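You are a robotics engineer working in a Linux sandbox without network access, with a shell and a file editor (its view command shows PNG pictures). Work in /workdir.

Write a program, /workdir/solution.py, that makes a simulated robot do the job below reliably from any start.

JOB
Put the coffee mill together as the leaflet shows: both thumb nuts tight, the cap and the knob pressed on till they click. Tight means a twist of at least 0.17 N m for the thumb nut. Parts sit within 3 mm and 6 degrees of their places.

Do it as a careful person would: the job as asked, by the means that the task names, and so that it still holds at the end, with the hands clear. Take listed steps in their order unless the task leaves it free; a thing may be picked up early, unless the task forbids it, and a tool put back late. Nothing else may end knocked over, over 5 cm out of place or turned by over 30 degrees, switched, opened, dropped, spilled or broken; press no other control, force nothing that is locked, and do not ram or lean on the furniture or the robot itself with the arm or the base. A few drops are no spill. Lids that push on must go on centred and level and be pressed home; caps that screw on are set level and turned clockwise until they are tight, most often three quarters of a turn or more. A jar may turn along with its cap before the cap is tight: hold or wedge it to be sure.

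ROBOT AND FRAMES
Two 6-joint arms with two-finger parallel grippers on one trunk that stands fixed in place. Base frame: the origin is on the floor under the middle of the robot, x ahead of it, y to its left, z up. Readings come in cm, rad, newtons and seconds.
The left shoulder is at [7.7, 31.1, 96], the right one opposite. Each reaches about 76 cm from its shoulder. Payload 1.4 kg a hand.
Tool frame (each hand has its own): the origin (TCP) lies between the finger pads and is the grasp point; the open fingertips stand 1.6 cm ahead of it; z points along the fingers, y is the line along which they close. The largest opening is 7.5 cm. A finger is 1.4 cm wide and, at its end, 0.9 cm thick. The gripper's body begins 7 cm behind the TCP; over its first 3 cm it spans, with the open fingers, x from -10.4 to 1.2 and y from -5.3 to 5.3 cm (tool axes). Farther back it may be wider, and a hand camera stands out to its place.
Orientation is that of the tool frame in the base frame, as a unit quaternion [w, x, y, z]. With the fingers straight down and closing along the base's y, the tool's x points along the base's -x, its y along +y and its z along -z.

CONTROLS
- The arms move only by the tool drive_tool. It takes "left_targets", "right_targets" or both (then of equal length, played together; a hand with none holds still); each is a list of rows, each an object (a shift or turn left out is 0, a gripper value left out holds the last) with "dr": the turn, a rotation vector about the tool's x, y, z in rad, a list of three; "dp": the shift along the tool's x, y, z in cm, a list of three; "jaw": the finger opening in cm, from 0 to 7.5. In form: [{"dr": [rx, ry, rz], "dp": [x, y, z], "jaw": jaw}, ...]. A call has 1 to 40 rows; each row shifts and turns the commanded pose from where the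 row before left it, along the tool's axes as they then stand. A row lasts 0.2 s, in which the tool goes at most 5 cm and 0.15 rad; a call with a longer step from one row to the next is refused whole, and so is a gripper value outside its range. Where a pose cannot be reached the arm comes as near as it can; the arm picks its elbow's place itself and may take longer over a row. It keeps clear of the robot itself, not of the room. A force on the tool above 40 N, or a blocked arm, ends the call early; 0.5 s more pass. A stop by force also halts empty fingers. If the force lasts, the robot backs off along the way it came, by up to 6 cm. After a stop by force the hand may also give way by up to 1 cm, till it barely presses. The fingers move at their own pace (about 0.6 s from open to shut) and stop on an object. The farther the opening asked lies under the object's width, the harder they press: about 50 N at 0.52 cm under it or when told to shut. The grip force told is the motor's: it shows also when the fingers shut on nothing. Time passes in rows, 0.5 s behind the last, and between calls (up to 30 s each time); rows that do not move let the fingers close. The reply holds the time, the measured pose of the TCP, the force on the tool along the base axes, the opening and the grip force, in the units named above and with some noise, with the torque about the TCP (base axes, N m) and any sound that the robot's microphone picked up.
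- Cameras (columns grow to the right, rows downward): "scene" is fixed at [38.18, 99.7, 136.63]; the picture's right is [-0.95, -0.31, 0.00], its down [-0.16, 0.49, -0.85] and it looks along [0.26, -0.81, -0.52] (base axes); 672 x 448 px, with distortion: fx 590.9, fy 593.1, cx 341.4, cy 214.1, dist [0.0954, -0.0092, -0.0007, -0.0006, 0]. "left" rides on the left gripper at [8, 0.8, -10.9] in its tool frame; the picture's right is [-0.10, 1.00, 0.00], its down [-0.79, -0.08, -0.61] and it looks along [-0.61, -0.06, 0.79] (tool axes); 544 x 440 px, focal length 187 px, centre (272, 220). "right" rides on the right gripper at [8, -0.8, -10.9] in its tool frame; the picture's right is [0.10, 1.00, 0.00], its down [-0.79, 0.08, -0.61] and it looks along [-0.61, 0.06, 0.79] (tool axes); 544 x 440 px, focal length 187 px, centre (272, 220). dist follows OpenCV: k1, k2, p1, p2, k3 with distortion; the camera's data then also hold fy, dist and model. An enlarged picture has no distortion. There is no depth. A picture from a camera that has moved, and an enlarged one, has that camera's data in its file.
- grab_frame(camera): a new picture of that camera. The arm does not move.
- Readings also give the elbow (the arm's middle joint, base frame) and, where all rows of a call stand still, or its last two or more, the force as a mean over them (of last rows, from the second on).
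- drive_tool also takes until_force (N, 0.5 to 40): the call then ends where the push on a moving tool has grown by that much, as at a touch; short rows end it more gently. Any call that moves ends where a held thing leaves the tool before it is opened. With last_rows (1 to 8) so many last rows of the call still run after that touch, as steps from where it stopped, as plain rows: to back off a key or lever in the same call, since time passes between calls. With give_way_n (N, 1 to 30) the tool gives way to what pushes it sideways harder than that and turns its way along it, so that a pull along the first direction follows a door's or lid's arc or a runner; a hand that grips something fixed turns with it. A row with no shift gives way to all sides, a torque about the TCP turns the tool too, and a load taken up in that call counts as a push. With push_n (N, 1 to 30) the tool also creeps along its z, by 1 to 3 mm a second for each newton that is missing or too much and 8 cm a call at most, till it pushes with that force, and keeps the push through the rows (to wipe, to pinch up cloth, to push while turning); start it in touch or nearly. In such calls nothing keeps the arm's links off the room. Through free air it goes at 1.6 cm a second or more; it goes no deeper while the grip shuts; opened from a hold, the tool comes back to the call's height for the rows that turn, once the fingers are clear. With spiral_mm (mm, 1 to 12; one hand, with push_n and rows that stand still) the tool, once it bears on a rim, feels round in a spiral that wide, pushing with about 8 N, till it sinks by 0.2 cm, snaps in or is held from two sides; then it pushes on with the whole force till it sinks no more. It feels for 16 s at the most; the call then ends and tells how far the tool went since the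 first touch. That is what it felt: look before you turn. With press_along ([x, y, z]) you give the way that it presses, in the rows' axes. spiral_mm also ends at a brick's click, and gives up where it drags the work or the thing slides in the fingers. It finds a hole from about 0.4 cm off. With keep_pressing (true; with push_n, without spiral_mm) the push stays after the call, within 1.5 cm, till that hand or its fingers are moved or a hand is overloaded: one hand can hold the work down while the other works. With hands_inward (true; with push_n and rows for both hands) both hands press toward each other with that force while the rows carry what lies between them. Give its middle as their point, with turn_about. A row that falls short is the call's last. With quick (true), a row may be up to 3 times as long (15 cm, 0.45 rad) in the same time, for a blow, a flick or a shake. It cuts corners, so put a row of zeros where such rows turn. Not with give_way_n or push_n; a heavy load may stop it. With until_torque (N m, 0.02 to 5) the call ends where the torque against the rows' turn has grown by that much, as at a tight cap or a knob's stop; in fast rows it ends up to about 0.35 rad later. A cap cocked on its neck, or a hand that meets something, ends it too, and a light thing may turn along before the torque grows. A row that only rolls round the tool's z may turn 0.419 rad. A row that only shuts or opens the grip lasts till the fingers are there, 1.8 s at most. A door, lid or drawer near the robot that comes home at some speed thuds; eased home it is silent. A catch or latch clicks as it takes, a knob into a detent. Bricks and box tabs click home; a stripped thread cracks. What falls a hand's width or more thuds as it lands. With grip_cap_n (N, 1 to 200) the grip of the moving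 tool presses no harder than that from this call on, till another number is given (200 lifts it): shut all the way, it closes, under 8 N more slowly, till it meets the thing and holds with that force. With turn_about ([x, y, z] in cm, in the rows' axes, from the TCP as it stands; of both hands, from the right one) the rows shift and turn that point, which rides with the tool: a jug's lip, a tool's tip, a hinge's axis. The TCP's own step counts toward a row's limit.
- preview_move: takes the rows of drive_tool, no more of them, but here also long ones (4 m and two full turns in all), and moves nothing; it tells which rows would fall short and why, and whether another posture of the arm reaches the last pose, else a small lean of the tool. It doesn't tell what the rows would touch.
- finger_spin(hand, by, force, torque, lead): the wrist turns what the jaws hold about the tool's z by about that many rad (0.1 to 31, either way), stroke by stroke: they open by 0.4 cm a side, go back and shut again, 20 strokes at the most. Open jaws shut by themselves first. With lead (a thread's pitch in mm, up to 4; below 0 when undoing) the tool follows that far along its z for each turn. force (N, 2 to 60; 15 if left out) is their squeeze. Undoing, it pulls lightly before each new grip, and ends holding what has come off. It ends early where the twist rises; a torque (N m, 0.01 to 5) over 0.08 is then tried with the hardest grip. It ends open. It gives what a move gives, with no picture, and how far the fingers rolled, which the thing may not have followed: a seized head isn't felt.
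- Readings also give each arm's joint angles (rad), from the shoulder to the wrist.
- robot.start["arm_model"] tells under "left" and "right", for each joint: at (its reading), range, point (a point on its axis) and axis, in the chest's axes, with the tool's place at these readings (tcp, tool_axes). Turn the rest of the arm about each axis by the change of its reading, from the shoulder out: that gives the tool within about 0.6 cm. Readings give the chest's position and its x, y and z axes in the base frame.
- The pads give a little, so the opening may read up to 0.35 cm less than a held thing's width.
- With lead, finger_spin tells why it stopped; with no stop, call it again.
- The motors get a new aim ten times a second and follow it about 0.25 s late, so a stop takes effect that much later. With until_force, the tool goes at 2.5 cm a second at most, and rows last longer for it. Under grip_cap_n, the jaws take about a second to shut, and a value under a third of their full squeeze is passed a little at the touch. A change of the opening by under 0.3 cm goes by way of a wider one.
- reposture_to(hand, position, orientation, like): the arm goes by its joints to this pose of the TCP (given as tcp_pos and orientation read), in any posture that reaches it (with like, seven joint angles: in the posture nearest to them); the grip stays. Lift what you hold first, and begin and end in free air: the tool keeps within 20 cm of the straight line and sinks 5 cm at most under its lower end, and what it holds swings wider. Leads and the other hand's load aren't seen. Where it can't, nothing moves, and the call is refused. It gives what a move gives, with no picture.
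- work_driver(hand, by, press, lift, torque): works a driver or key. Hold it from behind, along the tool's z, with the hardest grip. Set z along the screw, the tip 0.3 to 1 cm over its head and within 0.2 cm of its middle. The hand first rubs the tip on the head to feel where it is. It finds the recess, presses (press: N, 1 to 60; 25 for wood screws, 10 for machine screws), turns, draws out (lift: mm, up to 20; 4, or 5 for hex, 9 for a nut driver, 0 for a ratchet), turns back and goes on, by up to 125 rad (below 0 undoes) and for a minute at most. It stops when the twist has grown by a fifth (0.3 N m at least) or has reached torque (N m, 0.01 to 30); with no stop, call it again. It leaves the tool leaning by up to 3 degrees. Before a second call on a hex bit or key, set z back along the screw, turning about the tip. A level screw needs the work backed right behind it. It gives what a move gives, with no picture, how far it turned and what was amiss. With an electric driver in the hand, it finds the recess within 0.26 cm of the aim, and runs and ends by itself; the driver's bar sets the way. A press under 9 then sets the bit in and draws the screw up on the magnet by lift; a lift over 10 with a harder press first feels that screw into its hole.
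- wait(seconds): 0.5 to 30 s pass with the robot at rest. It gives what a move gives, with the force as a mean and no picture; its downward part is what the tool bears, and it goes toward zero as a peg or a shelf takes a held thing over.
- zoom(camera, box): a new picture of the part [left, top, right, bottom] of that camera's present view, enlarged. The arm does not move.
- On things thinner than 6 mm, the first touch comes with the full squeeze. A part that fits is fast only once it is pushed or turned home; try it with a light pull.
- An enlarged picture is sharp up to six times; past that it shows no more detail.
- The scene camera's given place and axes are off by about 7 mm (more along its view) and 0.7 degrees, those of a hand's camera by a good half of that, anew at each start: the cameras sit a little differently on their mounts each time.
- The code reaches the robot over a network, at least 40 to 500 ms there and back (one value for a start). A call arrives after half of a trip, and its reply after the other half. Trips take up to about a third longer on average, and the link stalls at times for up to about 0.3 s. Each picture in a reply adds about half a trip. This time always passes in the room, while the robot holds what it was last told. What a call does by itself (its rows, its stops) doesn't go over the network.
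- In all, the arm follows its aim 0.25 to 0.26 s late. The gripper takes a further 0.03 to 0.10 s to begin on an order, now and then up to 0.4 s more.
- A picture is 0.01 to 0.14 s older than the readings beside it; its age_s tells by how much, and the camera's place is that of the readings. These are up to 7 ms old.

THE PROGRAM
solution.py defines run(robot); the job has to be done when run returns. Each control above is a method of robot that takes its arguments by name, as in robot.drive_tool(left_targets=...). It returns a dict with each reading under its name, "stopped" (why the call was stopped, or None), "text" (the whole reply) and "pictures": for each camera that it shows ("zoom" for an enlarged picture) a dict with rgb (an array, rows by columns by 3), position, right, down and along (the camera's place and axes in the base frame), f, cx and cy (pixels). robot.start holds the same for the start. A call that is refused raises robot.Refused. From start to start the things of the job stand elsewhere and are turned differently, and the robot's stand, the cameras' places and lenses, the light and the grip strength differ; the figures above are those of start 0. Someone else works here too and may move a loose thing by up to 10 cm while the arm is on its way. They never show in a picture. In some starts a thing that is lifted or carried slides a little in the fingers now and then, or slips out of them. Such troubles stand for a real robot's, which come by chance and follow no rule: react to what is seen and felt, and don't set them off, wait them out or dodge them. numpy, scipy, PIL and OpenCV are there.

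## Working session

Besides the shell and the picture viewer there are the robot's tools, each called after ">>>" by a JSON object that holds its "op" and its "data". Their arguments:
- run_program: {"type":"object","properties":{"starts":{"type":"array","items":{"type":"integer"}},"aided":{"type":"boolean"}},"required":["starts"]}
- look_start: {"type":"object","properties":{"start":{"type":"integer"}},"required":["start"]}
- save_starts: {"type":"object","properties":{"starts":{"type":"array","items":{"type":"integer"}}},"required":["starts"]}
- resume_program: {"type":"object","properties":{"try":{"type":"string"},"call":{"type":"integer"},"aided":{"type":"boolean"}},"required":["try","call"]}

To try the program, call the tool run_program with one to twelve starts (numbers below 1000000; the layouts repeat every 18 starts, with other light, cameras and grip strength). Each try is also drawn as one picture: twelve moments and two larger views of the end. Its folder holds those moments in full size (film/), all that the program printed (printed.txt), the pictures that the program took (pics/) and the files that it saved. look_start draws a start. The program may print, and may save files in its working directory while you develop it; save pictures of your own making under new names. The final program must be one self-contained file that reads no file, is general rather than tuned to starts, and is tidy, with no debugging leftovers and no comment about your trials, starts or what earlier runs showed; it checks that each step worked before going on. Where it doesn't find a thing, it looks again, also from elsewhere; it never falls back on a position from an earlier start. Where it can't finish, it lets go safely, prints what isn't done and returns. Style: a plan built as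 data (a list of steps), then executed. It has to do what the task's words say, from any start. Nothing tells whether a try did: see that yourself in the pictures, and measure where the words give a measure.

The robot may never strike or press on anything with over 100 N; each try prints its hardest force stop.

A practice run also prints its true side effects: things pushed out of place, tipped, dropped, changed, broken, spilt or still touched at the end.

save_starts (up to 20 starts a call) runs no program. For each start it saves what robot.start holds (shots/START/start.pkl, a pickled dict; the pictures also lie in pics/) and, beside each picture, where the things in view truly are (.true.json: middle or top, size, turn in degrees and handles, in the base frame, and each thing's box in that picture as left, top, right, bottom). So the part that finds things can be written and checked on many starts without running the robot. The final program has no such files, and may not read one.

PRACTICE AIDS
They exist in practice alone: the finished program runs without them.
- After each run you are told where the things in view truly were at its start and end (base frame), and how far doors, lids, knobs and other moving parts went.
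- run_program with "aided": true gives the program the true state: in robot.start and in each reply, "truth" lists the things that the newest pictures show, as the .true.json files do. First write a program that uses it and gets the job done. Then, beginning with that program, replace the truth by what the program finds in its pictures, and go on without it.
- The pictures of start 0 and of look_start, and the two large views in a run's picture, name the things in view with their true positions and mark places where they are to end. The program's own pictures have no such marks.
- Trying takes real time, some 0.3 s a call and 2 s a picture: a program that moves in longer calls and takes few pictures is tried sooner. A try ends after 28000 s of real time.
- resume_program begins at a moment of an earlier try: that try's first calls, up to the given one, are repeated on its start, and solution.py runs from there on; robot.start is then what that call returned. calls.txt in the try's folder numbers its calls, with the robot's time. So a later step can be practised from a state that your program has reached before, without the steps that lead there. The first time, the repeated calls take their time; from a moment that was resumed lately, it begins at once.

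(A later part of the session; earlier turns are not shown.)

View /workdir/v/a.png

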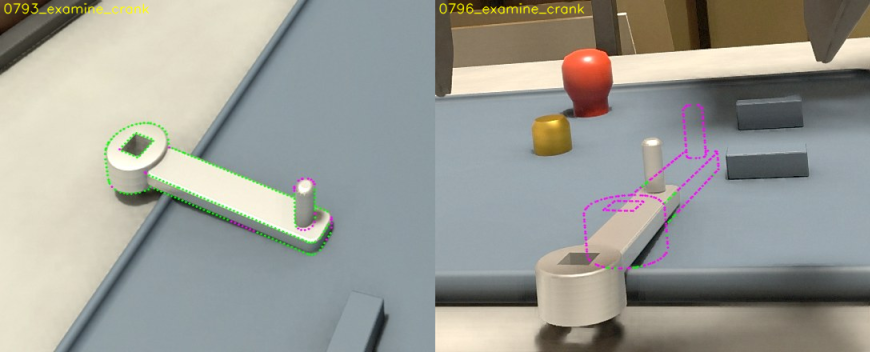

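```bash
cd /workdir; ls; wc -l src/*.py; df -h . | tail -1
```

```text
G1.pkl
P1.pkl
Q1.pkl
__pycache__
build.py
cal0.pkl
cal1.pkl
cal12.pkl
cal15.pkl
cal2.pkl
cal4.pkl
cal6.pkl
cal9.pkl
dev0.py
devhook.py
devlib.py
devmore.py
dry.py
ed.py
exp
fr_012_start3.pkl
fr_013_start3.pkl
fr_014_start14.pkl
fr_014_start3.pkl
ideal.py
kin.py
lg.sh
m1.py
m10.py
m11.py
m12.py
m13.py
m2.py
m3.py
m4.py
m5.py
m6.py
m7.py
m8.py
m9.py
mont.py
pics
plot.py
rep.py
rp.py
runs
shapes0.py
shapes1.py
shapes2.py
shots
solution.py
src
src_ctx3
src_ctx5
src_ctx6
src_ctx7
st.py
start0
survey.pkl
t1.py
t10.py
t2.py
t3.py
t4.py
t5.py
t6.py
t7.py
t8.py
t9.py
truth0.pkl
v
  210 src/a_geom.py
  251 src/b_fit.py
  146 src/c_parts.py
  354 src/d_arm.py
   56 src/e_search.py
  162 src/f_bench.py
  203 src/g_room.py
   58 src/h_scout.py
  135 src/i_hands.py
  206 src/j_fit.py
  189 src/k_steps.py
   53 src/z_run.py
 2023 total
/dev/vda        252G  6.4G   75G   8% /
```

```bash
cd /workdir; cat src/a_geom.py src/c_parts.py src/d_arm.py
```

```text
import contextlib
import functools
import heapq
import itertools
import math
import re
from dataclasses import dataclass

import cv2
import numpy as np
from scipy.spatial.transform import Rotation

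cv2.setNumThreads(1)


# ---------------------------------------------------------------- poses (cm, rad, 4 x 4 matrices)

UP = np.array([0.0, 0.0, 1.0])
DEG = math.pi / 180


def norm(v):
    return float(np.linalg.norm(v))


def unit(v):
    return np.asarray(v, float) / norm(v)


def wrap(angle, period=2 * math.pi):
    return (angle + period / 2) % period - period / 2


def rot(vector):
    return cv2.Rodrigues(np.asarray(vector, float))[0]


def rotvec(matrix):
    return Rotation.from_matrix(matrix).as_rotvec()


def pose(position=(0, 0, 0), turn=None):
    """A pose from a position and either a rotation matrix or an angle about the vertical."""
    T = np.eye(4)
    T[:3, 3] = position
    if turn is not None:
        T[:3, :3] = turn if np.ndim(turn) else rot(UP * turn)
    return T


def inv(T):
    return pose(-T[:3, :3].T @ T[:3, 3], T[:3, :3].T)


def apply(T, points):
    return np.asarray(points, float) @ T[:3, :3].T + T[:3, 3]


def from_twist(x):
    return pose(x[:3], rot(x[3:]))


def to_twist(T):
    return np.r_[T[:3, 3], rotvec(T[:3, :3])]


def shifted(T, shift):
    return pose(T[:3, 3] + shift, T[:3, :3])


def turned(T, vector, about):
    """T turned by a rotation vector (base axes) about a point."""
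    R = rot(vector)
    return pose(R @ (T[:3, 3] - about) + about, R @ T[:3, :3])


def yaw_of(T):
    return math.atan2(T[1, 0] - T[0, 1], T[0, 0] + T[1, 1])


def lean_of(T):
    return math.acos(np.clip(T[2, 2], -1, 1))


def tool_pose(position, heading, tilt):
    """Fingers leaning forward by tilt toward the heading, closing along a level line."""
    return pose(position, rot(UP * heading) @ rot([0, -tilt, 0]) @ np.diag([-1.0, 1.0, -1.0]))


def finger_pose(point, position, heading, tilt):
    """The tool pose that has a point of the tool at a position."""
    T = tool_pose((0, 0, 0), heading, tilt)
    return shifted(T, position - apply(T, point))


def heading_of(tool):
    return math.atan2(-tool[0, 1], tool[1, 1])


# ---------------------------------------------------------------- shapes

def loft(rings):
    """A closed solid through rings of points, from the bottom ring out, up and in to the top ring."""
    rings = np.asarray(rings, float)
    m, n = rings.shape[:2]
    points = np.vstack([rings.reshape(-1, 3), rings[0].mean(0), rings[-1].mean(0)])
    i = np.arange(n)
    j = (i + 1) % n
    faces = [np.c_[j, i, np.full(n, m * n)], np.c_[i + (m - 1) * n, j + (m - 1) * n, np.full(n, m * n + 1)]]
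    for k in range(0, (m - 1) * n, n):
        faces += [np.c_[i + k, j + k, j + k + n], np.c_[i + k, j + k + n, i + k + n]]
    return points, np.vstack(faces)


def circle(radius, z, n=40):
    a = np.arange(n) * 2 * math.pi / n
    return np.c_[radius * np.cos(a), radius * np.sin(a), np.full(n, z)]


def rectangle(half_x, half_y, z, corner=0.0):
    if not corner:
        return np.array([[half_x, half_y, z], [-half_x, half_y, z], [-half_x, -half_y, z], [half_x, -half_y, z]])
    a = (np.arange(4)[:, None] + np.linspace(0, 1, 5)).ravel() * math.pi / 2
    return np.repeat(rectangle(half_x - corner, half_y - corner, z), 5, 0) + corner * np.c_[np.cos(a), np.sin(a), 0 * a]


def lathe(*profile, n=40):
    return loft([circle(r, z, n) for r, z in profile])


def block(half_x, half_y, low, high, corner=0.0, fillet=0.0):
    if not fillet:
        return loft([rectangle(half_x, half_y, z, corner) for z in (low, high)])
    arc = [(fillet * (1 - math.sin(a)), fillet * (1 - math.cos(a))) for a in np.linspace(0, math.pi / 2, 4)]
    levels = [(inset, low + rise) for inset, rise in arc] + [(inset, high - rise) for inset, rise in arc[::-1]]
    return loft([rectangle(half_x - d, half_y - d, z, max(corner - d, 0.01)) for d, z in levels])


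def placed(solid, position, turn=None):
    return apply(pose(position, turn), solid[0]), solid[1]


def bounds(points):
    middle, half = (points.max(0) + points.min(0)) / 2, np.ptp(points, axis=0) / 2
    return middle, half, np.hypot(*(points - middle)[:, :2].T).max() < 1.02 * half[:2].min()


class Shape:
    """Solids, plus closed lines drawn on them, that can tell which edges a camera sees."""

    def __init__(self, solids, lines=(), crease=40 * DEG):
        starts = np.cumsum([0] + [len(points) for points, _ in solids] + [len(line) for line in lines])
        self.points = np.vstack([points for points, _ in solids] + list(lines))
        self.faces = np.vstack([faces + start for (_, faces), start in zip(solids, starts)])
        a, b, c = self.points[self.faces].transpose(1, 0, 2)
        normals = np.cross(b - a, c - a)
        self.areas = np.linalg.norm(normals, axis=1) + 1e-12
        self.normals = normals / self.areas[:, None]
        self.levels = (self.normals * a).sum(1)
        edges = np.sort(self.faces[:, [0, 1, 1, 2, 2, 0]].reshape(-1, 2), axis=1)
        order = np.lexsort(edges.T)
        self.edges = edges[order[::2]]
        self.sides = order.reshape(-1, 2) // 3
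        self.sharp = (self.normals[self.sides[:, 0]] * self.normals[self.sides[:, 1]]).sum(1) < math.cos(crease)
        loops = [start + np.arange(len(line)) for line, start in zip(lines, starts[len(solids):])]
        self.lines = np.vstack([np.zeros((0, 2), int)] + [np.c_[loop, np.roll(loop, 1)] for loop in loops])
        self.low, self.high = self.points.min(0), self.points.max(0)
        self.middle = (self.low + self.high) / 2
        self.reach = float(np.linalg.norm(self.points - self.middle, axis=1).max())
        self.bounds = [bounds(points) for points, _ in solids]

    def distance(self, points):
        """How far each point lies outside the boxes and upright cylinders round the solids."""
        nearest = np.full(len(points), np.inf)
        for middle, half, is_round in self.bounds:
            gaps = np.abs(points - middle) - half
            if is_round:
                gaps[:, :2] = np.c_[np.hypot(*(points - middle)[:, :2].T) - half[0], np.full(len(points), -9.0)]
            nearest = np.minimum(nearest, np.linalg.norm(np.maximum(gaps, 0), axis=1) + np.minimum(gaps.max(1), 0))
        return nearest

    def skin(self, spacing):
        """Points on the surface, about a spacing apart."""
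        rng = np.random.default_rng(0)
        count = int(2 * self.areas.sum() / spacing ** 2)
        faces = self.faces[rng.choice(len(self.faces), count, p=self.areas / self.areas.sum())]
        points = np.vstack([self.points, (self.points[faces] * rng.dirichlet(np.ones(3), count)[..., None]).sum(1)])
        return points[np.unique(np.round(points / spacing), axis=0, return_index=True)[1]]

    def edges_from(self, eye):
        front = (self.normals @ eye > self.levels)[self.sides]
        return np.vstack([self.edges[(front[:, 0] != front[:, 1]) | (self.sharp & front[:, 0])], self.lines])

    def hides(self, eye, points, slack=0.08):
        """Which of the points lie behind this shape, seen from the eye."""
        rays = points - eye
        lengths = np.linalg.norm(rays, axis=1)
        rays = rays / lengths[:, None]
        along = rays @ (self.middle - eye)
        near = np.flatnonzero(norm(self.middle - eye) ** 2 - along ** 2 < self.reach ** 2)
        hidden = np.zeros(len(points), bool)
        front = self.normals @ eye > self.levels
        if len(near) and front.any():
            a, b, c = (self.points[self.faces[front]] - eye).transpose(1, 0, 2)
            d = rays[near]
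            ray, face = np.nonzero((d @ np.cross(a, b).T <= 0) & (d @ np.cross(b, c).T <= 0) & (d @ np.cross(c, a).T <= 0))
            normals = self.normals[front][face]
            depth = (normals * a[face]).sum(1) / np.minimum((normals * d[ray]).sum(1), -1e-9)
            hidden[near[ray[(depth > 0) & (depth < lengths[near[ray]] - slack)]]] = True
        return hidden


# ---------------------------------------------------------------- what the things look like

TABLE = 74.0
TRAY_FLOOR = 0.5
MILL_TOP = 9.45
POCKET_FLOOR = 7.9
STUD_X, STUD_TOP = 6.0, 11.22
SPINDLE_COLLAR, SPINDLE_SHOULDER, SPINDLE_LENGTH = 1.7, 12.85, 13.8
CRANK_PIN_X, CRANK_BAR, CRANK_PIN_TOP = 7.15, 0.95, 2.75


def pin(radius, low, high):
    return lathe((radius, low), (radius, high - 0.11), (radius - 0.11, high), n=16)


def front_line(half_x, low, high, y):
    return np.array([[half_x, y, low], [-half_x, y, low], [-half_x, y, high], [half_x, y, high]])


def round_shape(profile, hole=None, crease=40):
    return Shape([lathe(*profile, n=32)], [circle(hole, profile[-1][1], 32)] if hole else [], crease * DEG)


def mill_shape():
    levels = ((7.5, 5.5, 1.0), (7.5, 5.5, MILL_TOP), (2.26, 2.26, MILL_TOP), (2.26, 2.26, POCKET_FLOOR))
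    studs = [placed(pin(0.25, MILL_TOP, STUD_TOP), (x, 0, 0)) for x in (STUD_X, -STUD_X)]
    return Shape([block(8.5, 6.5, 0, 1.0, 1.2, 0.13), loft([rectangle(*level) for level in levels])] + studs,
                 [front_line(3.01, 1.3, 5.1, -5.5), front_line(3.53, 6.49, 8.53, -5.52), circle(0.46, POCKET_FLOOR, 20)])


def drawer_shape():
    levels = ((2.87, 4.3, 0.02, 0.3), (2.87, 4.3, 3.55, 0.3), (2.51, 3.94, 3.55, 0.05), (2.51, 3.94, 0.4, 0.05))
    knob = lathe((0.7, -2.67), (0.9, -2.47), (0.9, -1.75), (0.49, -1.46), (0.49, -0.76), n=20)
    return Shape([placed(loft([rectangle(*level) for level in levels]), (0, 4.3, 0)),
                  placed(block(3.49, 0.38, 0, 4.3, 0.15, 0.14), (0, -0.38, 0)),
                  placed(knob, (0, 0, 2.16), rot([-math.pi / 2, 0, 0]))])


def spindle_shape():
    shaft = loft([rectangle(0.4, 0.4, 2.12), rectangle(0.4, 0.4, SPINDLE_SHOULDER - 0.11), rectangle(0.3, 0.3, SPINDLE_SHOULDER)])
    return Shape([shaft, pin(0.3, SPINDLE_SHOULDER, SPINDLE_LENGTH), lathe((0.8, SPINDLE_COLLAR), (0.8, 2.12), n=24),
                  lathe((0.3, 0), (0.41, 0.11), (0.41, SPINDLE_COLLAR), n=16)])


def cone_shape():
    profile = ((1.365, 0), (1.365, 0.1), (0.89, 2.47), (0.89, 3.47), (0.78, 3.58))
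    return Shape([lathe(*profile, n=32)], [rectangle(0.425, 0.425, 3.58)], 50 * DEG)


def ring_shape():
    return Shape([block(2.2, 2.2, 0, 1.52, 0.16, 0.15),
                  lathe((2.15, 1.52), (2.15, 2.82), (2.0, 2.97), (1.59, 2.97), (1.59, 0.01), n=32)])


def hopper_shape():
    cup = lathe((2.62, 0), (2.62, 1.65), (2.95, 3.3), (2.95, 5.49), (2.68, 5.49), (2.35, 0.5), n=32)
    return Shape([block(7.3, 1.1, 0, 0.34), cup], [circle(0.36, 0.34, 16) + [x, 0, 0] for x in (STUD_X, -STUD_X)])


def crank_shape():
    hub = lathe((1.0, 0), (1.08, 0.08), (1.08, 1.22), (1.0, 1.3), n=24)
    return Shape([hub, placed(block(3.63, 0.635, 0.35, CRANK_BAR, 0.3), (4.33, 0, 0)),
                  placed(pin(0.345, CRANK_BAR, CRANK_PIN_TOP), (CRANK_PIN_X, 0, 0))], [rectangle(0.42, 0.42, 1.3)], 60 * DEG)


def hand_shape(jaw):
    """Both fingers in the tool frame, at an opening."""
    levels = ((-6.6, 0.57, -7.9, 0.58, 2.68, 1.5), (-5.4, 0.57, -7.04, 0.58, 2.53, 1.5),
              (-1.06, 0.545, -3.01, 0.07, 0.74, 0.74), (1.6, 0.52, -0.65, 0.0, 0.285, 0.285))
    finger = np.array([[[near, inner, z], [near, outer, z], [far, far_outer, z], [far, inner, z]]
                       for z, near, far, inner, outer, far_outer in levels]) + [0, jaw / 2, 0]
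    return Shape([loft(finger), loft((finger * [1, -1, 1])[:, ::-1])], crease=130 * DEG)


MILL = mill_shape()
TRAY = Shape([block(12.97, 16.02, 0, 0.93, 1.36, 0.11)])
TRAY_WALLS = Shape([block(13, 16, 0, TRAY_FLOOR)] + [placed(block(0.4, 16, 0, 0.93), (x, 0, 0)) for x in (12.6, -12.6)]
                   + [placed(block(13, 0.4, 0, 0.93), (0, y, 0)) for y in (15.6, -15.6)])
SPINDLE_STAND = Shape([lathe((0.9, 0), (0.9, SPINDLE_COLLAR), n=24)])
CRANK_RESTS = Shape([placed(block(0.5, 1.6, -1.0, high), (x, 0, 0)) for x, high in ((0, 0), (6.5, 0.35))])
PALM = Shape([placed(block(4.9, 7.0, -10.0, -5.7), (-3.6, 0, 0)), placed(block(3.2, 3.2, -26.0, -10.0), (-4.4, 0, 0))])
HAND_BULK = Shape([placed(block(5.8, 5.4, -10.0, -6.3), (-4.6, 0, 0)), placed(block(3.6, 3.6, -27.0, -10.0), (-4.4, 0, 0)),
                   placed(block(4.2, 2.2, -14.0, -9.7), (5.4, 0, 0))])
ROBOT_BODY = Shape([block(17.0, 60, 0, 86)] + [placed(lathe((8, 86), (8, 99), n=16), (6, y, 0)) for y in (30, -30)])
FINGER_CORNER = np.array([0.4, 0.0, 1.6])       # the lowest point of a finger that leans forward
FINGER_NOSE = np.array([-0.65, 0.0, 1.6])       # and its foremost one


@dataclass(eq=False)
class Kind:
    """A sort of part. Its frame has the origin at its foot, on the axis along which it is fitted."""

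    name: str
    shape: Shape
    period: int         # degrees of turn after which it looks the same; 0 if round
    colour: tuple       # log of red over green and of blue over green, in white light
    grip: tuple         # where the fingers' lowest corners go
    width: float        # between the pads
    weight: float       # N
    headings: tuple = (0,)      # degrees, from which the hand may take it
    tilts: tuple = (20, 25, 30, 35, 40, 45, 50)
    count: int = 1

    def skin(self):
        return self.shape.skin(0.45)

    def hold(self, heading, tilt):
        """The tool's pose, in the part's frame, that grips it from a heading and at a tilt in degrees."""
        return finger_pose(FINGER_CORNER, self.grip - rot(UP * heading * DEG) @ [0.15, 0, 0], heading * DEG, tilt * DEG)

    def twins(self, T):
        """The poses that look the same as T."""
        return [T @ pose(turn=angle * DEG) for angle in range(0, 360, self.period or 15)]

    def swung(self, T):
        """T and, for the crank, whose far end moves much with a small turn, the poses turned a little from it."""
        return [T @ pose(turn=angle * DEG) for angle in ((0, 4, -4, 9, -9) if self.name == "crank" else (0,))]

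    def colour_gap(self, hue):
        """The distance of a hue from the kind's, which may look paler or deeper by the light."""
        colour = np.array(self.colour, float)
        depth = np.clip(hue @ colour / (colour @ colour + 1e-9), 0.65, 1.6)
        return np.linalg.norm(hue - np.multiply.outer(depth, colour), axis=-1)


KINDS = {kind.name: kind for kind in (
    Kind("grounds cup", drawer_shape(), 360, (0.35, -0.72), (0, 2.55, 2.65), 5.74, 0.7, (90,), (45,)),
    Kind("hopper", hopper_shape(), 180, (0.6, -0.6), (0, 0, 3.3), 5.9, 2.0, range(0, 180, 15), range(25, 61, 5)),
    Kind("crank", crank_shape(), 360, (0.06, -0.12), (0, 0, 0.2), 2.15, 0.7, (-22, -11, 0, 11, 22, 169, 180, 191)),
    Kind("spindle", spindle_shape(), 90, (0.05, -0.1), (0, 0, 6.5), 0.8, 0.65),
    Kind("ring burr", ring_shape(), 90, (0, -0.04), (0, 0, 1.9), 4.3, 1.9, range(0, 90, 15)),
    Kind("hopper cover", round_shape(((2.6, 0), (2.6, 0.58), (3.0, 0.58), (3.0, 0.88), (1.2, 1.0), (1.2, 2.08)), 0.6),
         0, (0.07, -0.12), (0, 0, 1.2), 2.4, 0.5),
    Kind("cone burr", cone_shape(), 90, (0.1, -0.2), (0, 0, 2.45), 1.78, 0.55, range(0, 90, 15)),
< truncated lines 348-415 >
...f.zero):
            pivots.append(T[:3, :3] @ pivot + T[:3, 3])
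            axes.append(T[:3, :3] @ axis)
            R = rot(axis * angle)
            T = T @ pose(pivot - R @ pivot, R)
        return T @ self.tool, np.array(pivots), np.array(axes)

    def forward(self, q):
        """The tool's pose, and its Jacobian about the TCP in base axes."""
        T, pivots, axes = self.unfold(q)
        return T, np.c_[np.cross(axes, T[:3, 3] - pivots), axes].T

    def skeleton(self, q):
        """Points along the middle of the forearm, the hand and its camera."""
        T, pivots, _ = self.unfold(q)
        hand = apply(T, [(-4.4, 0, z) for z in (-24, -19, -14, -9)] + [(-1, 0, -3), (1, 0, -11), (6, 0, -12)])
        return np.vstack([np.linspace(pivots[2], pivots[3], 7), hand])

    def ease(self, q):
        """The least angle that a joint has left before its limit."""
        return float(min((q - self.limits[0]).min(), (self.limits[1] - q).min()))


class Calibration:
    """Learns from pictures how the tool's true pose differs from the one that the motors tell.

    A Kalman filter over the arm's footing, its joints' offsets and play, the tool's seat, and a local rest that fades.
    """

    PIVOT = np.array([45.0, 0.0, 85.0])
    LOCAL = np.r_[[0.12] * 3, [0.17 * DEG] * 3]

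    def __init__(self, linkage):
        self.linkage = linkage
        self.state = np.zeros(30)
        self.covariance = np.diag(np.r_[2, 2, 1, np.array([0.7, 1.2, 3, 0.5, 1, 1.5, 2.3, 1.5, 2.8]) * DEG,
                                        np.array([0.05, 0.15, 0.1, 0.1, 0.05, 0.05]) * DEG,
                                        [0.25] * 3, [0.4 * DEG] * 3, self.LOCAL] ** 2)

    def predict(self, q, slack=0.0):
        footing, offsets, play, seat, local = self.state.reshape(5, 6)
        T, J = self.linkage.forward(q + offsets + play * slack)
        T = shifted(turned(T @ from_twist(seat), footing[3:], self.PIVOT), footing[:3] + local[:3])
        return turned(T, local[3:], T[:3, 3]), J

    def features(self, q, slack):
        """How the tool's pose, along its own axes, depends on the state."""
        T, J = self.predict(q, slack)
        footing, back = np.eye(6), np.kron(np.eye(2), T[:3, :3].T)
        footing[:3, 3:] = np.cross(np.eye(3), T[:3, 3] - self.PIVOT).T
        return np.hstack([back @ footing, back @ J, back @ (J * slack), np.eye(6), back])

    def doubt(self, q, slack):
        F = self.features(q, slack)
        return F @ self.covariance @ F.T + np.linalg.inv(spread(0.02, 0.04))

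    def fade(self, distance):
        keep = np.r_[np.ones(24), np.full(6, math.exp(-distance / 25))]
        self.state *= keep
        self.covariance = self.covariance * np.outer(keep, keep) + np.diag((1 - keep ** 2) * np.r_[np.zeros(24), self.LOCAL] ** 2)

    def learn(self, q, slack, seen, covariance):
        doubt = self.doubt(q, slack)
        gain = self.covariance @ self.features(q, slack).T @ np.linalg.inv(doubt)
        self.covariance = self.covariance - gain @ (doubt - covariance) @ gain.T
        for _ in range(2):
            self.state += gain @ to_twist(inv(self.predict(q, slack)[0]) @ seen)


class Arm:
    """One arm with its hand and camera. All poses that it takes and tells are true ones, not those of the motors."""

    def __init__(self, robot, side):
        self.robot, self.side, self.other, self.held = robot, side, None, None
        start = robot.start
        self.linkage = Linkage(start["arm_model"][side], np.array(start["chest position"]))
        self.calibration = Calibration(self.linkage)
        self.base = self.linkage.pivots[0]
        self.tool = Body(side + " tool")
        self.fingers = Body(side + " fingers", parent=self.tool)
        self.palm = Body(side + " palm", PALM, parent=self.tool)
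        self.q = self.aim = np.array(start[side + "_joint angles"])[JOINTS]
        self.sag, self.trail, self.jaw = np.zeros(6), TRAIL.copy(), None
        self.take(start)
        self.aim = self.q.copy()
        view = start["pictures"][side]
        axes = Rotation.from_matrix(np.c_[view["right"], view["down"], view["along"]]).as_matrix()
        self.camera = Body(side + " camera", None, inv(self.linkage.forward(self.q)[0]) @ pose(view["position"], axes), self.tool)
        self.lens = Picture(view, self.camera)

    def take(self, reply):
        q = np.array(reply[self.side + "_joint angles"])[JOINTS]
        T, J = self.linkage.forward(q)
        q = q + J[:3].T @ np.linalg.solve(J[:3] @ J[:3].T + 200 * np.eye(3), reply[self.side + "_tcp_pos"] - T[:3, 3])
        self.calibration.fade(size_of(J @ (q - self.q)))
        self.q = q
        self.force = np.array(reply[self.side + "_wrist_force"])
        self.torque = np.array(reply[self.side + "_ft_torque"])
        jaw = float(np.clip(reply[self.side + "_grip_width"], 0, OPEN))
        if self.jaw is None or abs(jaw - self.jaw) > 0.06:
            self.jaw, self.fingers.shape = jaw, hand_shape(jaw)
        self.tool.T = self.calibration.predict(q, self.slack)[0]

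    @property
    def T(self):
        return self.tool.T

    @property
    def lag(self):
        """How far the joints are behind their aims, beyond what the load explains."""
        return self.aim - self.q - self.give(self.q)

    @property
    def slack(self):
        return np.clip(self.lag / self.trail, -1, 1)

    @property
    def strained(self):
        """Whether some joint is farther behind its aim than friction explains."""
        return bool((np.abs(self.lag) > self.trail + np.array([0.6, 1.0, 1.1, 1.4, 1.0, 1.0]) * DEG).any())

    def azimuth(self, point):
        return math.atan2(point[1] - self.base[1], point[0] - self.base[0])

    def gap_to_other(self, q, other_q=None):
        """Roughly the room between this arm at these joint angles and the other one."""
        theirs = self.other.linkage.skeleton(self.other.q if other_q is None else other_q)
        return float(np.linalg.norm(self.linkage.skeleton(q)[:, None] - theirs, axis=2).min()) - 10

    def prior(self):
        return self.calibration.predict(self.q, self.slack)[0], np.linalg.inv(self.calibration.doubt(self.q, self.slack))

    def learn(self, fit):
        self.calibration.learn(self.q, self.slack, self.T, np.linalg.inv(fit.information(self.tool)))
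        self.tool.T = self.calibration.predict(self.q, self.slack)[0]

    def joints_for(self, target, q=None):
        """The joint angles that put the tool at the target, or None."""
        q = np.array([-self.azimuth(target[:3, 3]), 0.6, 1.3, 0.7, 1.57, 0]) if q is None else q
        weights, last = np.array([1, 1, 1, 20, 20, 20.0]), np.inf
        for _ in range(30):
            T, J = self.calibration.predict(q)
            gap, J = weights * gap_between(T, target), weights[:, None] * J
            if norm(gap) < 0.005:
                return q
            if norm(gap) > 0.995 * last:
                break
            last = norm(gap)
            change = np.linalg.solve(J.T @ J + 0.2 * np.eye(6), J.T @ gap)
            q = np.clip(q + change * min(1, 0.5 / np.abs(change).max()), *self.linkage.limits)
        return None

    def jacobian(self, point=None):
        J = self.calibration.predict(self.q)[1]
        if point is not None:
            J[:3] += np.cross(J[3:].T, point - self.T[:3, 3]).T
        return J

    def play(self, aims, jaw=None, jaw_first=False, **options):
        """Gives the motors these joint aims, one a row, and the fingers an opening: meanwhile, or first."""
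        rows = [{"dp": [0, 0, 0]}] if jaw_first or not aims else []
        before, here = self.aim, self.linkage.forward(self.aim)[0]
        for aim in aims:
            there, first = self.linkage.forward(aim)[0], here
            count = int(size_of(gap_between(here, there), 33) / 4.8) + 1
            for k in range(count):
                step = blend(first, there, (k + 1) / count)
                twist = to_twist(inv(here) @ step)
                rows.append({"dp": twist[:3].tolist(), "dr": twist[3:].tolist()})
                here = step
            self.aim = aim
        if jaw is not None:
            rows[0]["jaw"] = float(np.clip(jaw, 0, OPEN))
        for first in range(0, len(rows), 40):
            try:
                reply = self.robot.drive_tool(**{self.side + "_targets": rows[first:first + 40]}, **options)
            except self.robot.Refused as refusal:
                self.aim = before
                raise Trouble(f"a move of the {self.side} arm was refused: {refusal}") from refusal
            self.take(reply)
            self.other.take(reply)
            if self.held and re.search(r"heard:.*(snap|click)", reply["text"]):
                self.held.clicked = True
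            stop = reply["stopped"] or next((line for line in reply["text"].splitlines() if "out of reach" in line), "")
            if stop:
                self.aim = self.q.copy()
            if "left the tool" in stop or (self.held and self.jaw < 0.35 * self.held.kind.width):
                raise Slipped(f"the part slipped out of the {self.side} hand")
            if stop:
                raise Trouble(f"the {self.side} arm stopped: {stop}")
        return reply

    def follow(self, poses, jaw=None, free=True, push=(0, 0, 0), **options):
        """Passes through the poses, aiming ahead of each joint by what holds it back.

        free: it touches nothing, so that its lag tells its friction; push: a force (N, base axes) that it is to exert.
        """
        aims, q, mark, way, lead = [], self.q, self.q, np.zeros(6), self.slack
        for target in poses:
            q = self.joints_for(target, q)
            if q is None:
                raise Trouble(f"the {self.side} arm does not reach that far")
            moved = np.abs(q - mark) > 0.6 * SCATTER
            way, mark = np.where(moved, np.sign(q - mark), way), np.where(moved, q, mark)
            aims.append(q + self.give(q, push) + np.where(way, way, lead) * self.trail)
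        reply = self.play(aims, jaw, **options)
        if free:
            surprise = np.clip(np.abs(way) * self.lag - way * self.trail, -2 * SCATTER, 2 * SCATTER)
            self.sag += 0.07 * surprise
            self.trail = np.clip(self.trail + 0.05 * way * surprise, 0.6 * TRAIL, 1.6 * TRAIL)
        return reply

    def give(self, q, push=(0, 0, 0)):
        """How far the soft joints give way when the fingertips bear their load and exert a force."""
        force = np.add(push, UP * (self.held.kind.weight if self.held else 0.0))
        if not force.any():
            return self.sag
        T, J = self.calibration.predict(q)
        return self.sag + J.T @ np.r_[force, np.cross(T[:3, :3] @ (0, 0, 1.0), force)] / 100 / STIFFNESS

    def twist(self, point):
        """The torque (N m) on the tool about the vertical through a point."""
        return float(self.torque[2] + np.cross(self.T[:3, 3] - point, self.force)[2] / 100)

    def relax(self):
        """Stops pushing."""
        self.play([self.q + self.give(self.q)])

    def move(self, *waypoints, step=3.0, jaw=None, free=True):
        """Straight from waypoint to waypoint, by about a step (cm) a row, easing in and out."""
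        poses = []
        for a, b in zip((self.T,) + waypoints, waypoints):
            poses += [blend(a, b, share) for share in eased(int(1.3 * size_of(gap_between(a, b)) / step) + 1)]
        return self.follow(poses, jaw, free)

    def settle(self, target, side, ahead, turn, point, way=UP, tries=8):
        """Nudges the fewest joints till a point on the tool is at its target.

        It may stay off by side across the way and by ahead along it (cm), and by a turn (degrees).
        """
        riding, weights = apply(inv(self.T), point), np.eye(6) / (turn * DEG)
        weights[:3, :3] = np.eye(3) / side + np.outer(way, way) * (1 / ahead - 1 / side)
        for attempt in range(tries + 1):
            point = apply(self.T, riding)
            gap = weights @ gap_between(self.T, target, point)
            if max(norm(gap[:3] - way * (gap[:3] @ way)), abs(gap[:3] @ way), norm(gap[3:])) < 1:
                return True
            if attempt == tries or (attempt and self.strained):
                return False
            J = weights @ self.jacobian(point)
            noise, options = ((J * SCATTER) ** 2).sum(0), []
            for chosen in np.array(list(itertools.product((False, True), repeat=6))[1:]):
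                change = np.zeros(6)
                change[chosen] = np.linalg.solve(J[:, chosen].T @ J[:, chosen] + np.eye(chosen.sum()) * 100, J[:, chosen].T @ gap)
                options.append((norm(gap - J @ change) ** 2 + 0.5 * noise[chosen].sum() + 0.03 * chosen.sum(), change))
            self.nudge(min(options, key=lambda option: option[0])[1])

    def nudge(self, change):
        """Moves some joints by small angles and leaves the others stuck where they are."""
        way = np.sign(change)
        lead = way * np.clip(way * self.lag, 0.85 * self.trail, self.trail + 3 * SCATTER)
        idle = np.clip(self.lag, -0.75 * self.trail, 0.75 * self.trail)
        return self.play([self.q + self.give(self.q) + np.where(way, change + lead, idle)])

    def brace(self, target):
        """Takes up the joints' friction in the directions toward a target, so that they will all start together."""
        q = self.joints_for(target, self.q)
        if q is not None:
            way = np.sign(q - self.q) * (np.abs(q - self.q) > 0.6 * SCATTER)
            self.play([np.where(way, self.q + self.give(self.q) + 0.75 * way * self.trail, self.aim)])

    def dip(self, target, point, way, gap=0.65, depth=0.4):
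        """Lowers a point on the tool through its target by the shoulder alone, which keeps it exactly on one arc."""
        riding = apply(inv(self.T), point)
        rate = self.jacobian(point)[:, 1]
        per_cm, mark = 1 / (rate[:3] @ way), apply(target, riding)
        above = shifted(turned(target, -gap * per_cm * rate[3:], mark), -gap * per_cm * rate[:3])
        self.settle(above, 0.06, 0.3, 1.2, point, unit(per_cm * rate[:3]))
        self.nudge(np.eye(6)[1] * per_cm * max(0.1, depth + (mark - apply(self.T, riding)) @ way))

    def open(self, width=OPEN):
        self.play([], width)

    def shut(self, force):
        self.play([], 0, grip_cap_n=force)
        return self.jaw

    def picture(self, point=None, radius=0.0):
        """The camera's whole view, or an enlargement of what lies within a radius of a point."""
        if point is None:
            return Picture(self.robot.grab_frame(camera=self.side)["pictures"][self.side], self.camera)
        local, size = apply(inv(self.camera.world), point), self.lens.size
        half = size / 2 * np.clip(2 * self.lens.f * radius / max(local[2], 1.0) / size[1], 1 / 6, 1)
        middle = np.clip(self.lens.pixels(local), half, size - half)
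        reply = self.robot.zoom(camera=self.side, box=np.r_[middle - half, middle + half].tolist())
        return Picture(reply["pictures"]["zoom"], self.camera)
```

```bash
cd /workdir; sed -n 120,146p src/c_parts.py; sed -n 1,50p src/d_arm.py; cat src/e_search.py
```

```text
        return [T @ pose(turn=angle * DEG) for angle in ((0, 4, -4, 9, -9) if self.name == "crank" else (0,))]

    def colour_gap(self, hue):
        """The distance of a hue from the kind's, which may look paler or deeper by the light."""
        colour = np.array(self.colour, float)
        depth = np.clip(hue @ colour / (colour @ colour + 1e-9), 0.65, 1.6)
        return np.linalg.norm(hue - np.multiply.outer(depth, colour), axis=-1)


KINDS = {kind.name: kind for kind in (
    Kind("grounds cup", drawer_shape(), 360, (0.35, -0.72), (0, 2.55, 2.65), 5.74, 0.7, (90,), (45,)),
    Kind("hopper", hopper_shape(), 180, (0.6, -0.6), (0, 0, 3.3), 5.9, 2.0, range(0, 180, 15), range(25, 61, 5)),
    Kind("crank", crank_shape(), 360, (0.06, -0.12), (0, 0, 0.2), 2.15, 0.7, (-22, -11, 0, 11, 22, 169, 180, 191)),
    Kind("spindle", spindle_shape(), 90, (0.05, -0.1), (0, 0, 6.5), 0.8, 0.65),
    Kind("ring burr", ring_shape(), 90, (0, -0.04), (0, 0, 1.9), 4.3, 1.9, range(0, 90, 15)),
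    Kind("hopper cover", round_shape(((2.6, 0), (2.6, 0.58), (3.0, 0.58), (3.0, 0.88), (1.2, 1.0), (1.2, 2.08)), 0.6),
         0, (0.07, -0.12), (0, 0, 1.2), 2.4, 0.5),
    Kind("cone burr", cone_shape(), 90, (0.1, -0.2), (0, 0, 2.45), 1.78, 0.55, range(0, 90, 15)),
    Kind("setting ring", round_shape(((1.7, 0), (1.7, 1.05), (1.55, 1.2)), 0.6, 50), 0, (-0.53, -0.92), (0, 0, 0.25), 3.4, 0.2),
    Kind("crank knob", round_shape(((1.0, 0), (1.0, 0.8), (1.4, 1.6), (1.4, 2.8), (1.155, 3.3), (0.6, 3.55)), crease=70),
         0, (1.0, -0.15), (0, 0, 1.45), 2.8, 0.15),
    Kind("thumb nut", round_shape(((0.85, 0), (0.85, 0.56), (1.175, 0.56), (1.175, 1.59)), 0.32),
         0, (0.14, -0.7), (0, 0, 0.5), 2.35, 0.35, count=2),
    Kind("coil spring", round_shape(((0.72, 0), (0.82, 0.1), (0.82, 2.2), (0.74, 2.3)), 0.65, 60),
         0, (0.07, -0.1), (0, 0, 0.5), 1.65, 0.0),
    Kind("spindle cap", round_shape(((0.9, 0), (0.9, 1.19), (0.7, 1.56))), 0, (0.15, -0.75), (0, 0, 0.3), 1.8, 0.2),
)}


# ---------------------------------------------------------------- the arms

JOINTS = [0, 1, 3, 4, 5, 6]
TRAIL = np.array([0.28, 0.82, 0.61, 0.55, 0.38, 0.38]) * DEG   # by friction, each joint stays this far behind its aim
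SCATTER = np.array([0.08, 0.2, 0.2, 0.2, 0.15, 0.15]) * DEG     # and comes to rest about this far off
STIFFNESS = np.array([80.0, 80.0, 80.0, 10.0, 10.0, 10.0])      # N m per rad
ELBOW_STRAIGHT, ELBOW_STEADY = 0.24, 0.9    # an arm that is stretched farther than the second angle sways
OPEN = 7.5


class Trouble(Exception):
    """A step did not go as planned."""


class Slipped(Trouble):
    """What the fingers held has left them."""


FAULTS = Trouble, ArithmeticError, LookupError, StopIteration, ValueError


def gap_between(T, target, point=None):
    """The shift of a point riding on T and the turn, both in base axes, that bring T to the target."""
    point = T[:3, 3] if point is None else point
    return np.r_[apply(target @ inv(T), point) - point, rotvec(target[:3, :3] @ T[:3, :3].T)]


def blend(a, b, share):
    gap = share * gap_between(a, b)
    return pose(a[:3, 3] + gap[:3], rot(gap[3:]) @ a[:3, :3])


def eased(count):
    """Shares of a way, one for each row, that start and end slowly."""
    shares = np.arange(1, count + 1) / count
    return shares - 0.6 * np.sin(2 * math.pi * shares) / (2 * math.pi)


def size_of(gap, lever=20.0):
    return max(norm(gap[:3]), lever * norm(gap[3:]))


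class Linkage:
    """The arm's kinematics as its motors tell them."""

    def __init__(self, model, chest):
        self.zero = np.array(model["at"])[JOINTS]
        self.limits = np.array(model["range"])[JOINTS].T


# ---------------------------------------------------------------- finding things in a picture

def level_grid(middle, radius, step):
    a = np.arange(-radius, radius + 1e-6, step)
    return np.stack(np.meshgrid(a, a, [0.0]), -1).reshape(-1, 3) + middle


def hues(colours):
    return np.log((colours[..., [0, 2]] + 4) / (colours[..., 1:2] + 4))


def search(picture, shape, spots, turns, slack, others=(), keep=6):
    """The poses, among all spots and turns, at which the shape's edges find most support; the best first."""
    probe, found = Body("probe", shape), []
    cells = np.unique(np.floor((spots - spots.min(0)) / 14), axis=0, return_inverse=True)[1].ravel() if len(spots) else []
    for cell in set(cells):
        group = spots[cells == cell]
        middle = group[np.argmin(np.linalg.norm(group - group.mean(0), axis=1))]
        for turn in turns:
            probe.T = pose(middle - turn @ shape.middle * [1, 1, 0], turn)
            outline = Outline(picture, probe, others, 70)
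            if len(outline) > 12:
                scores = outline.scores(group - middle, slack)
                for _ in range(3):
                    best = np.argmax(scores)
                    found.append((scores[best], shifted(probe.T, group[best] - middle)))
                    scores[np.linalg.norm(group - group[best], axis=1) < 3 * slack] = 0
    chosen = []
    for _, T in sorted(found, key=lambda entry: -entry[0]):
        if len(chosen) < keep and all(size_of(gap_between(T, other), shape.reach) > 4 * slack for other in chosen):
            chosen.append(T)
    return chosen


def yaws(middle, span, step):
    """Turns about the vertical, in degrees."""
    return [rot(UP * angle * DEG) for angle in np.arange(middle - span / 2, middle + span / 2, step)]


def in_sight(eye, points, screens):
    """Those of the points that none of the screens hides from the eye."""
    for screen in screens:
        back = inv(screen.world)
        points = points[~screen.shape.hides(apply(back, eye), apply(back, points))]
    return points


def colour_gap(picture, part, others):
    """How far the colour seen on a part is from that of its kind."""
    uv = picture.project(in_sight(picture.camera.place, apply(part.world, part.kind.skin), {part, *others}))
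    uv = uv[picture.inside(uv)]
    if len(uv) < 5:
        return math.inf
    return part.kind.colour_gap(np.median(hues(picture.read(picture.smooth, uv[None])[0]), axis=0))
```

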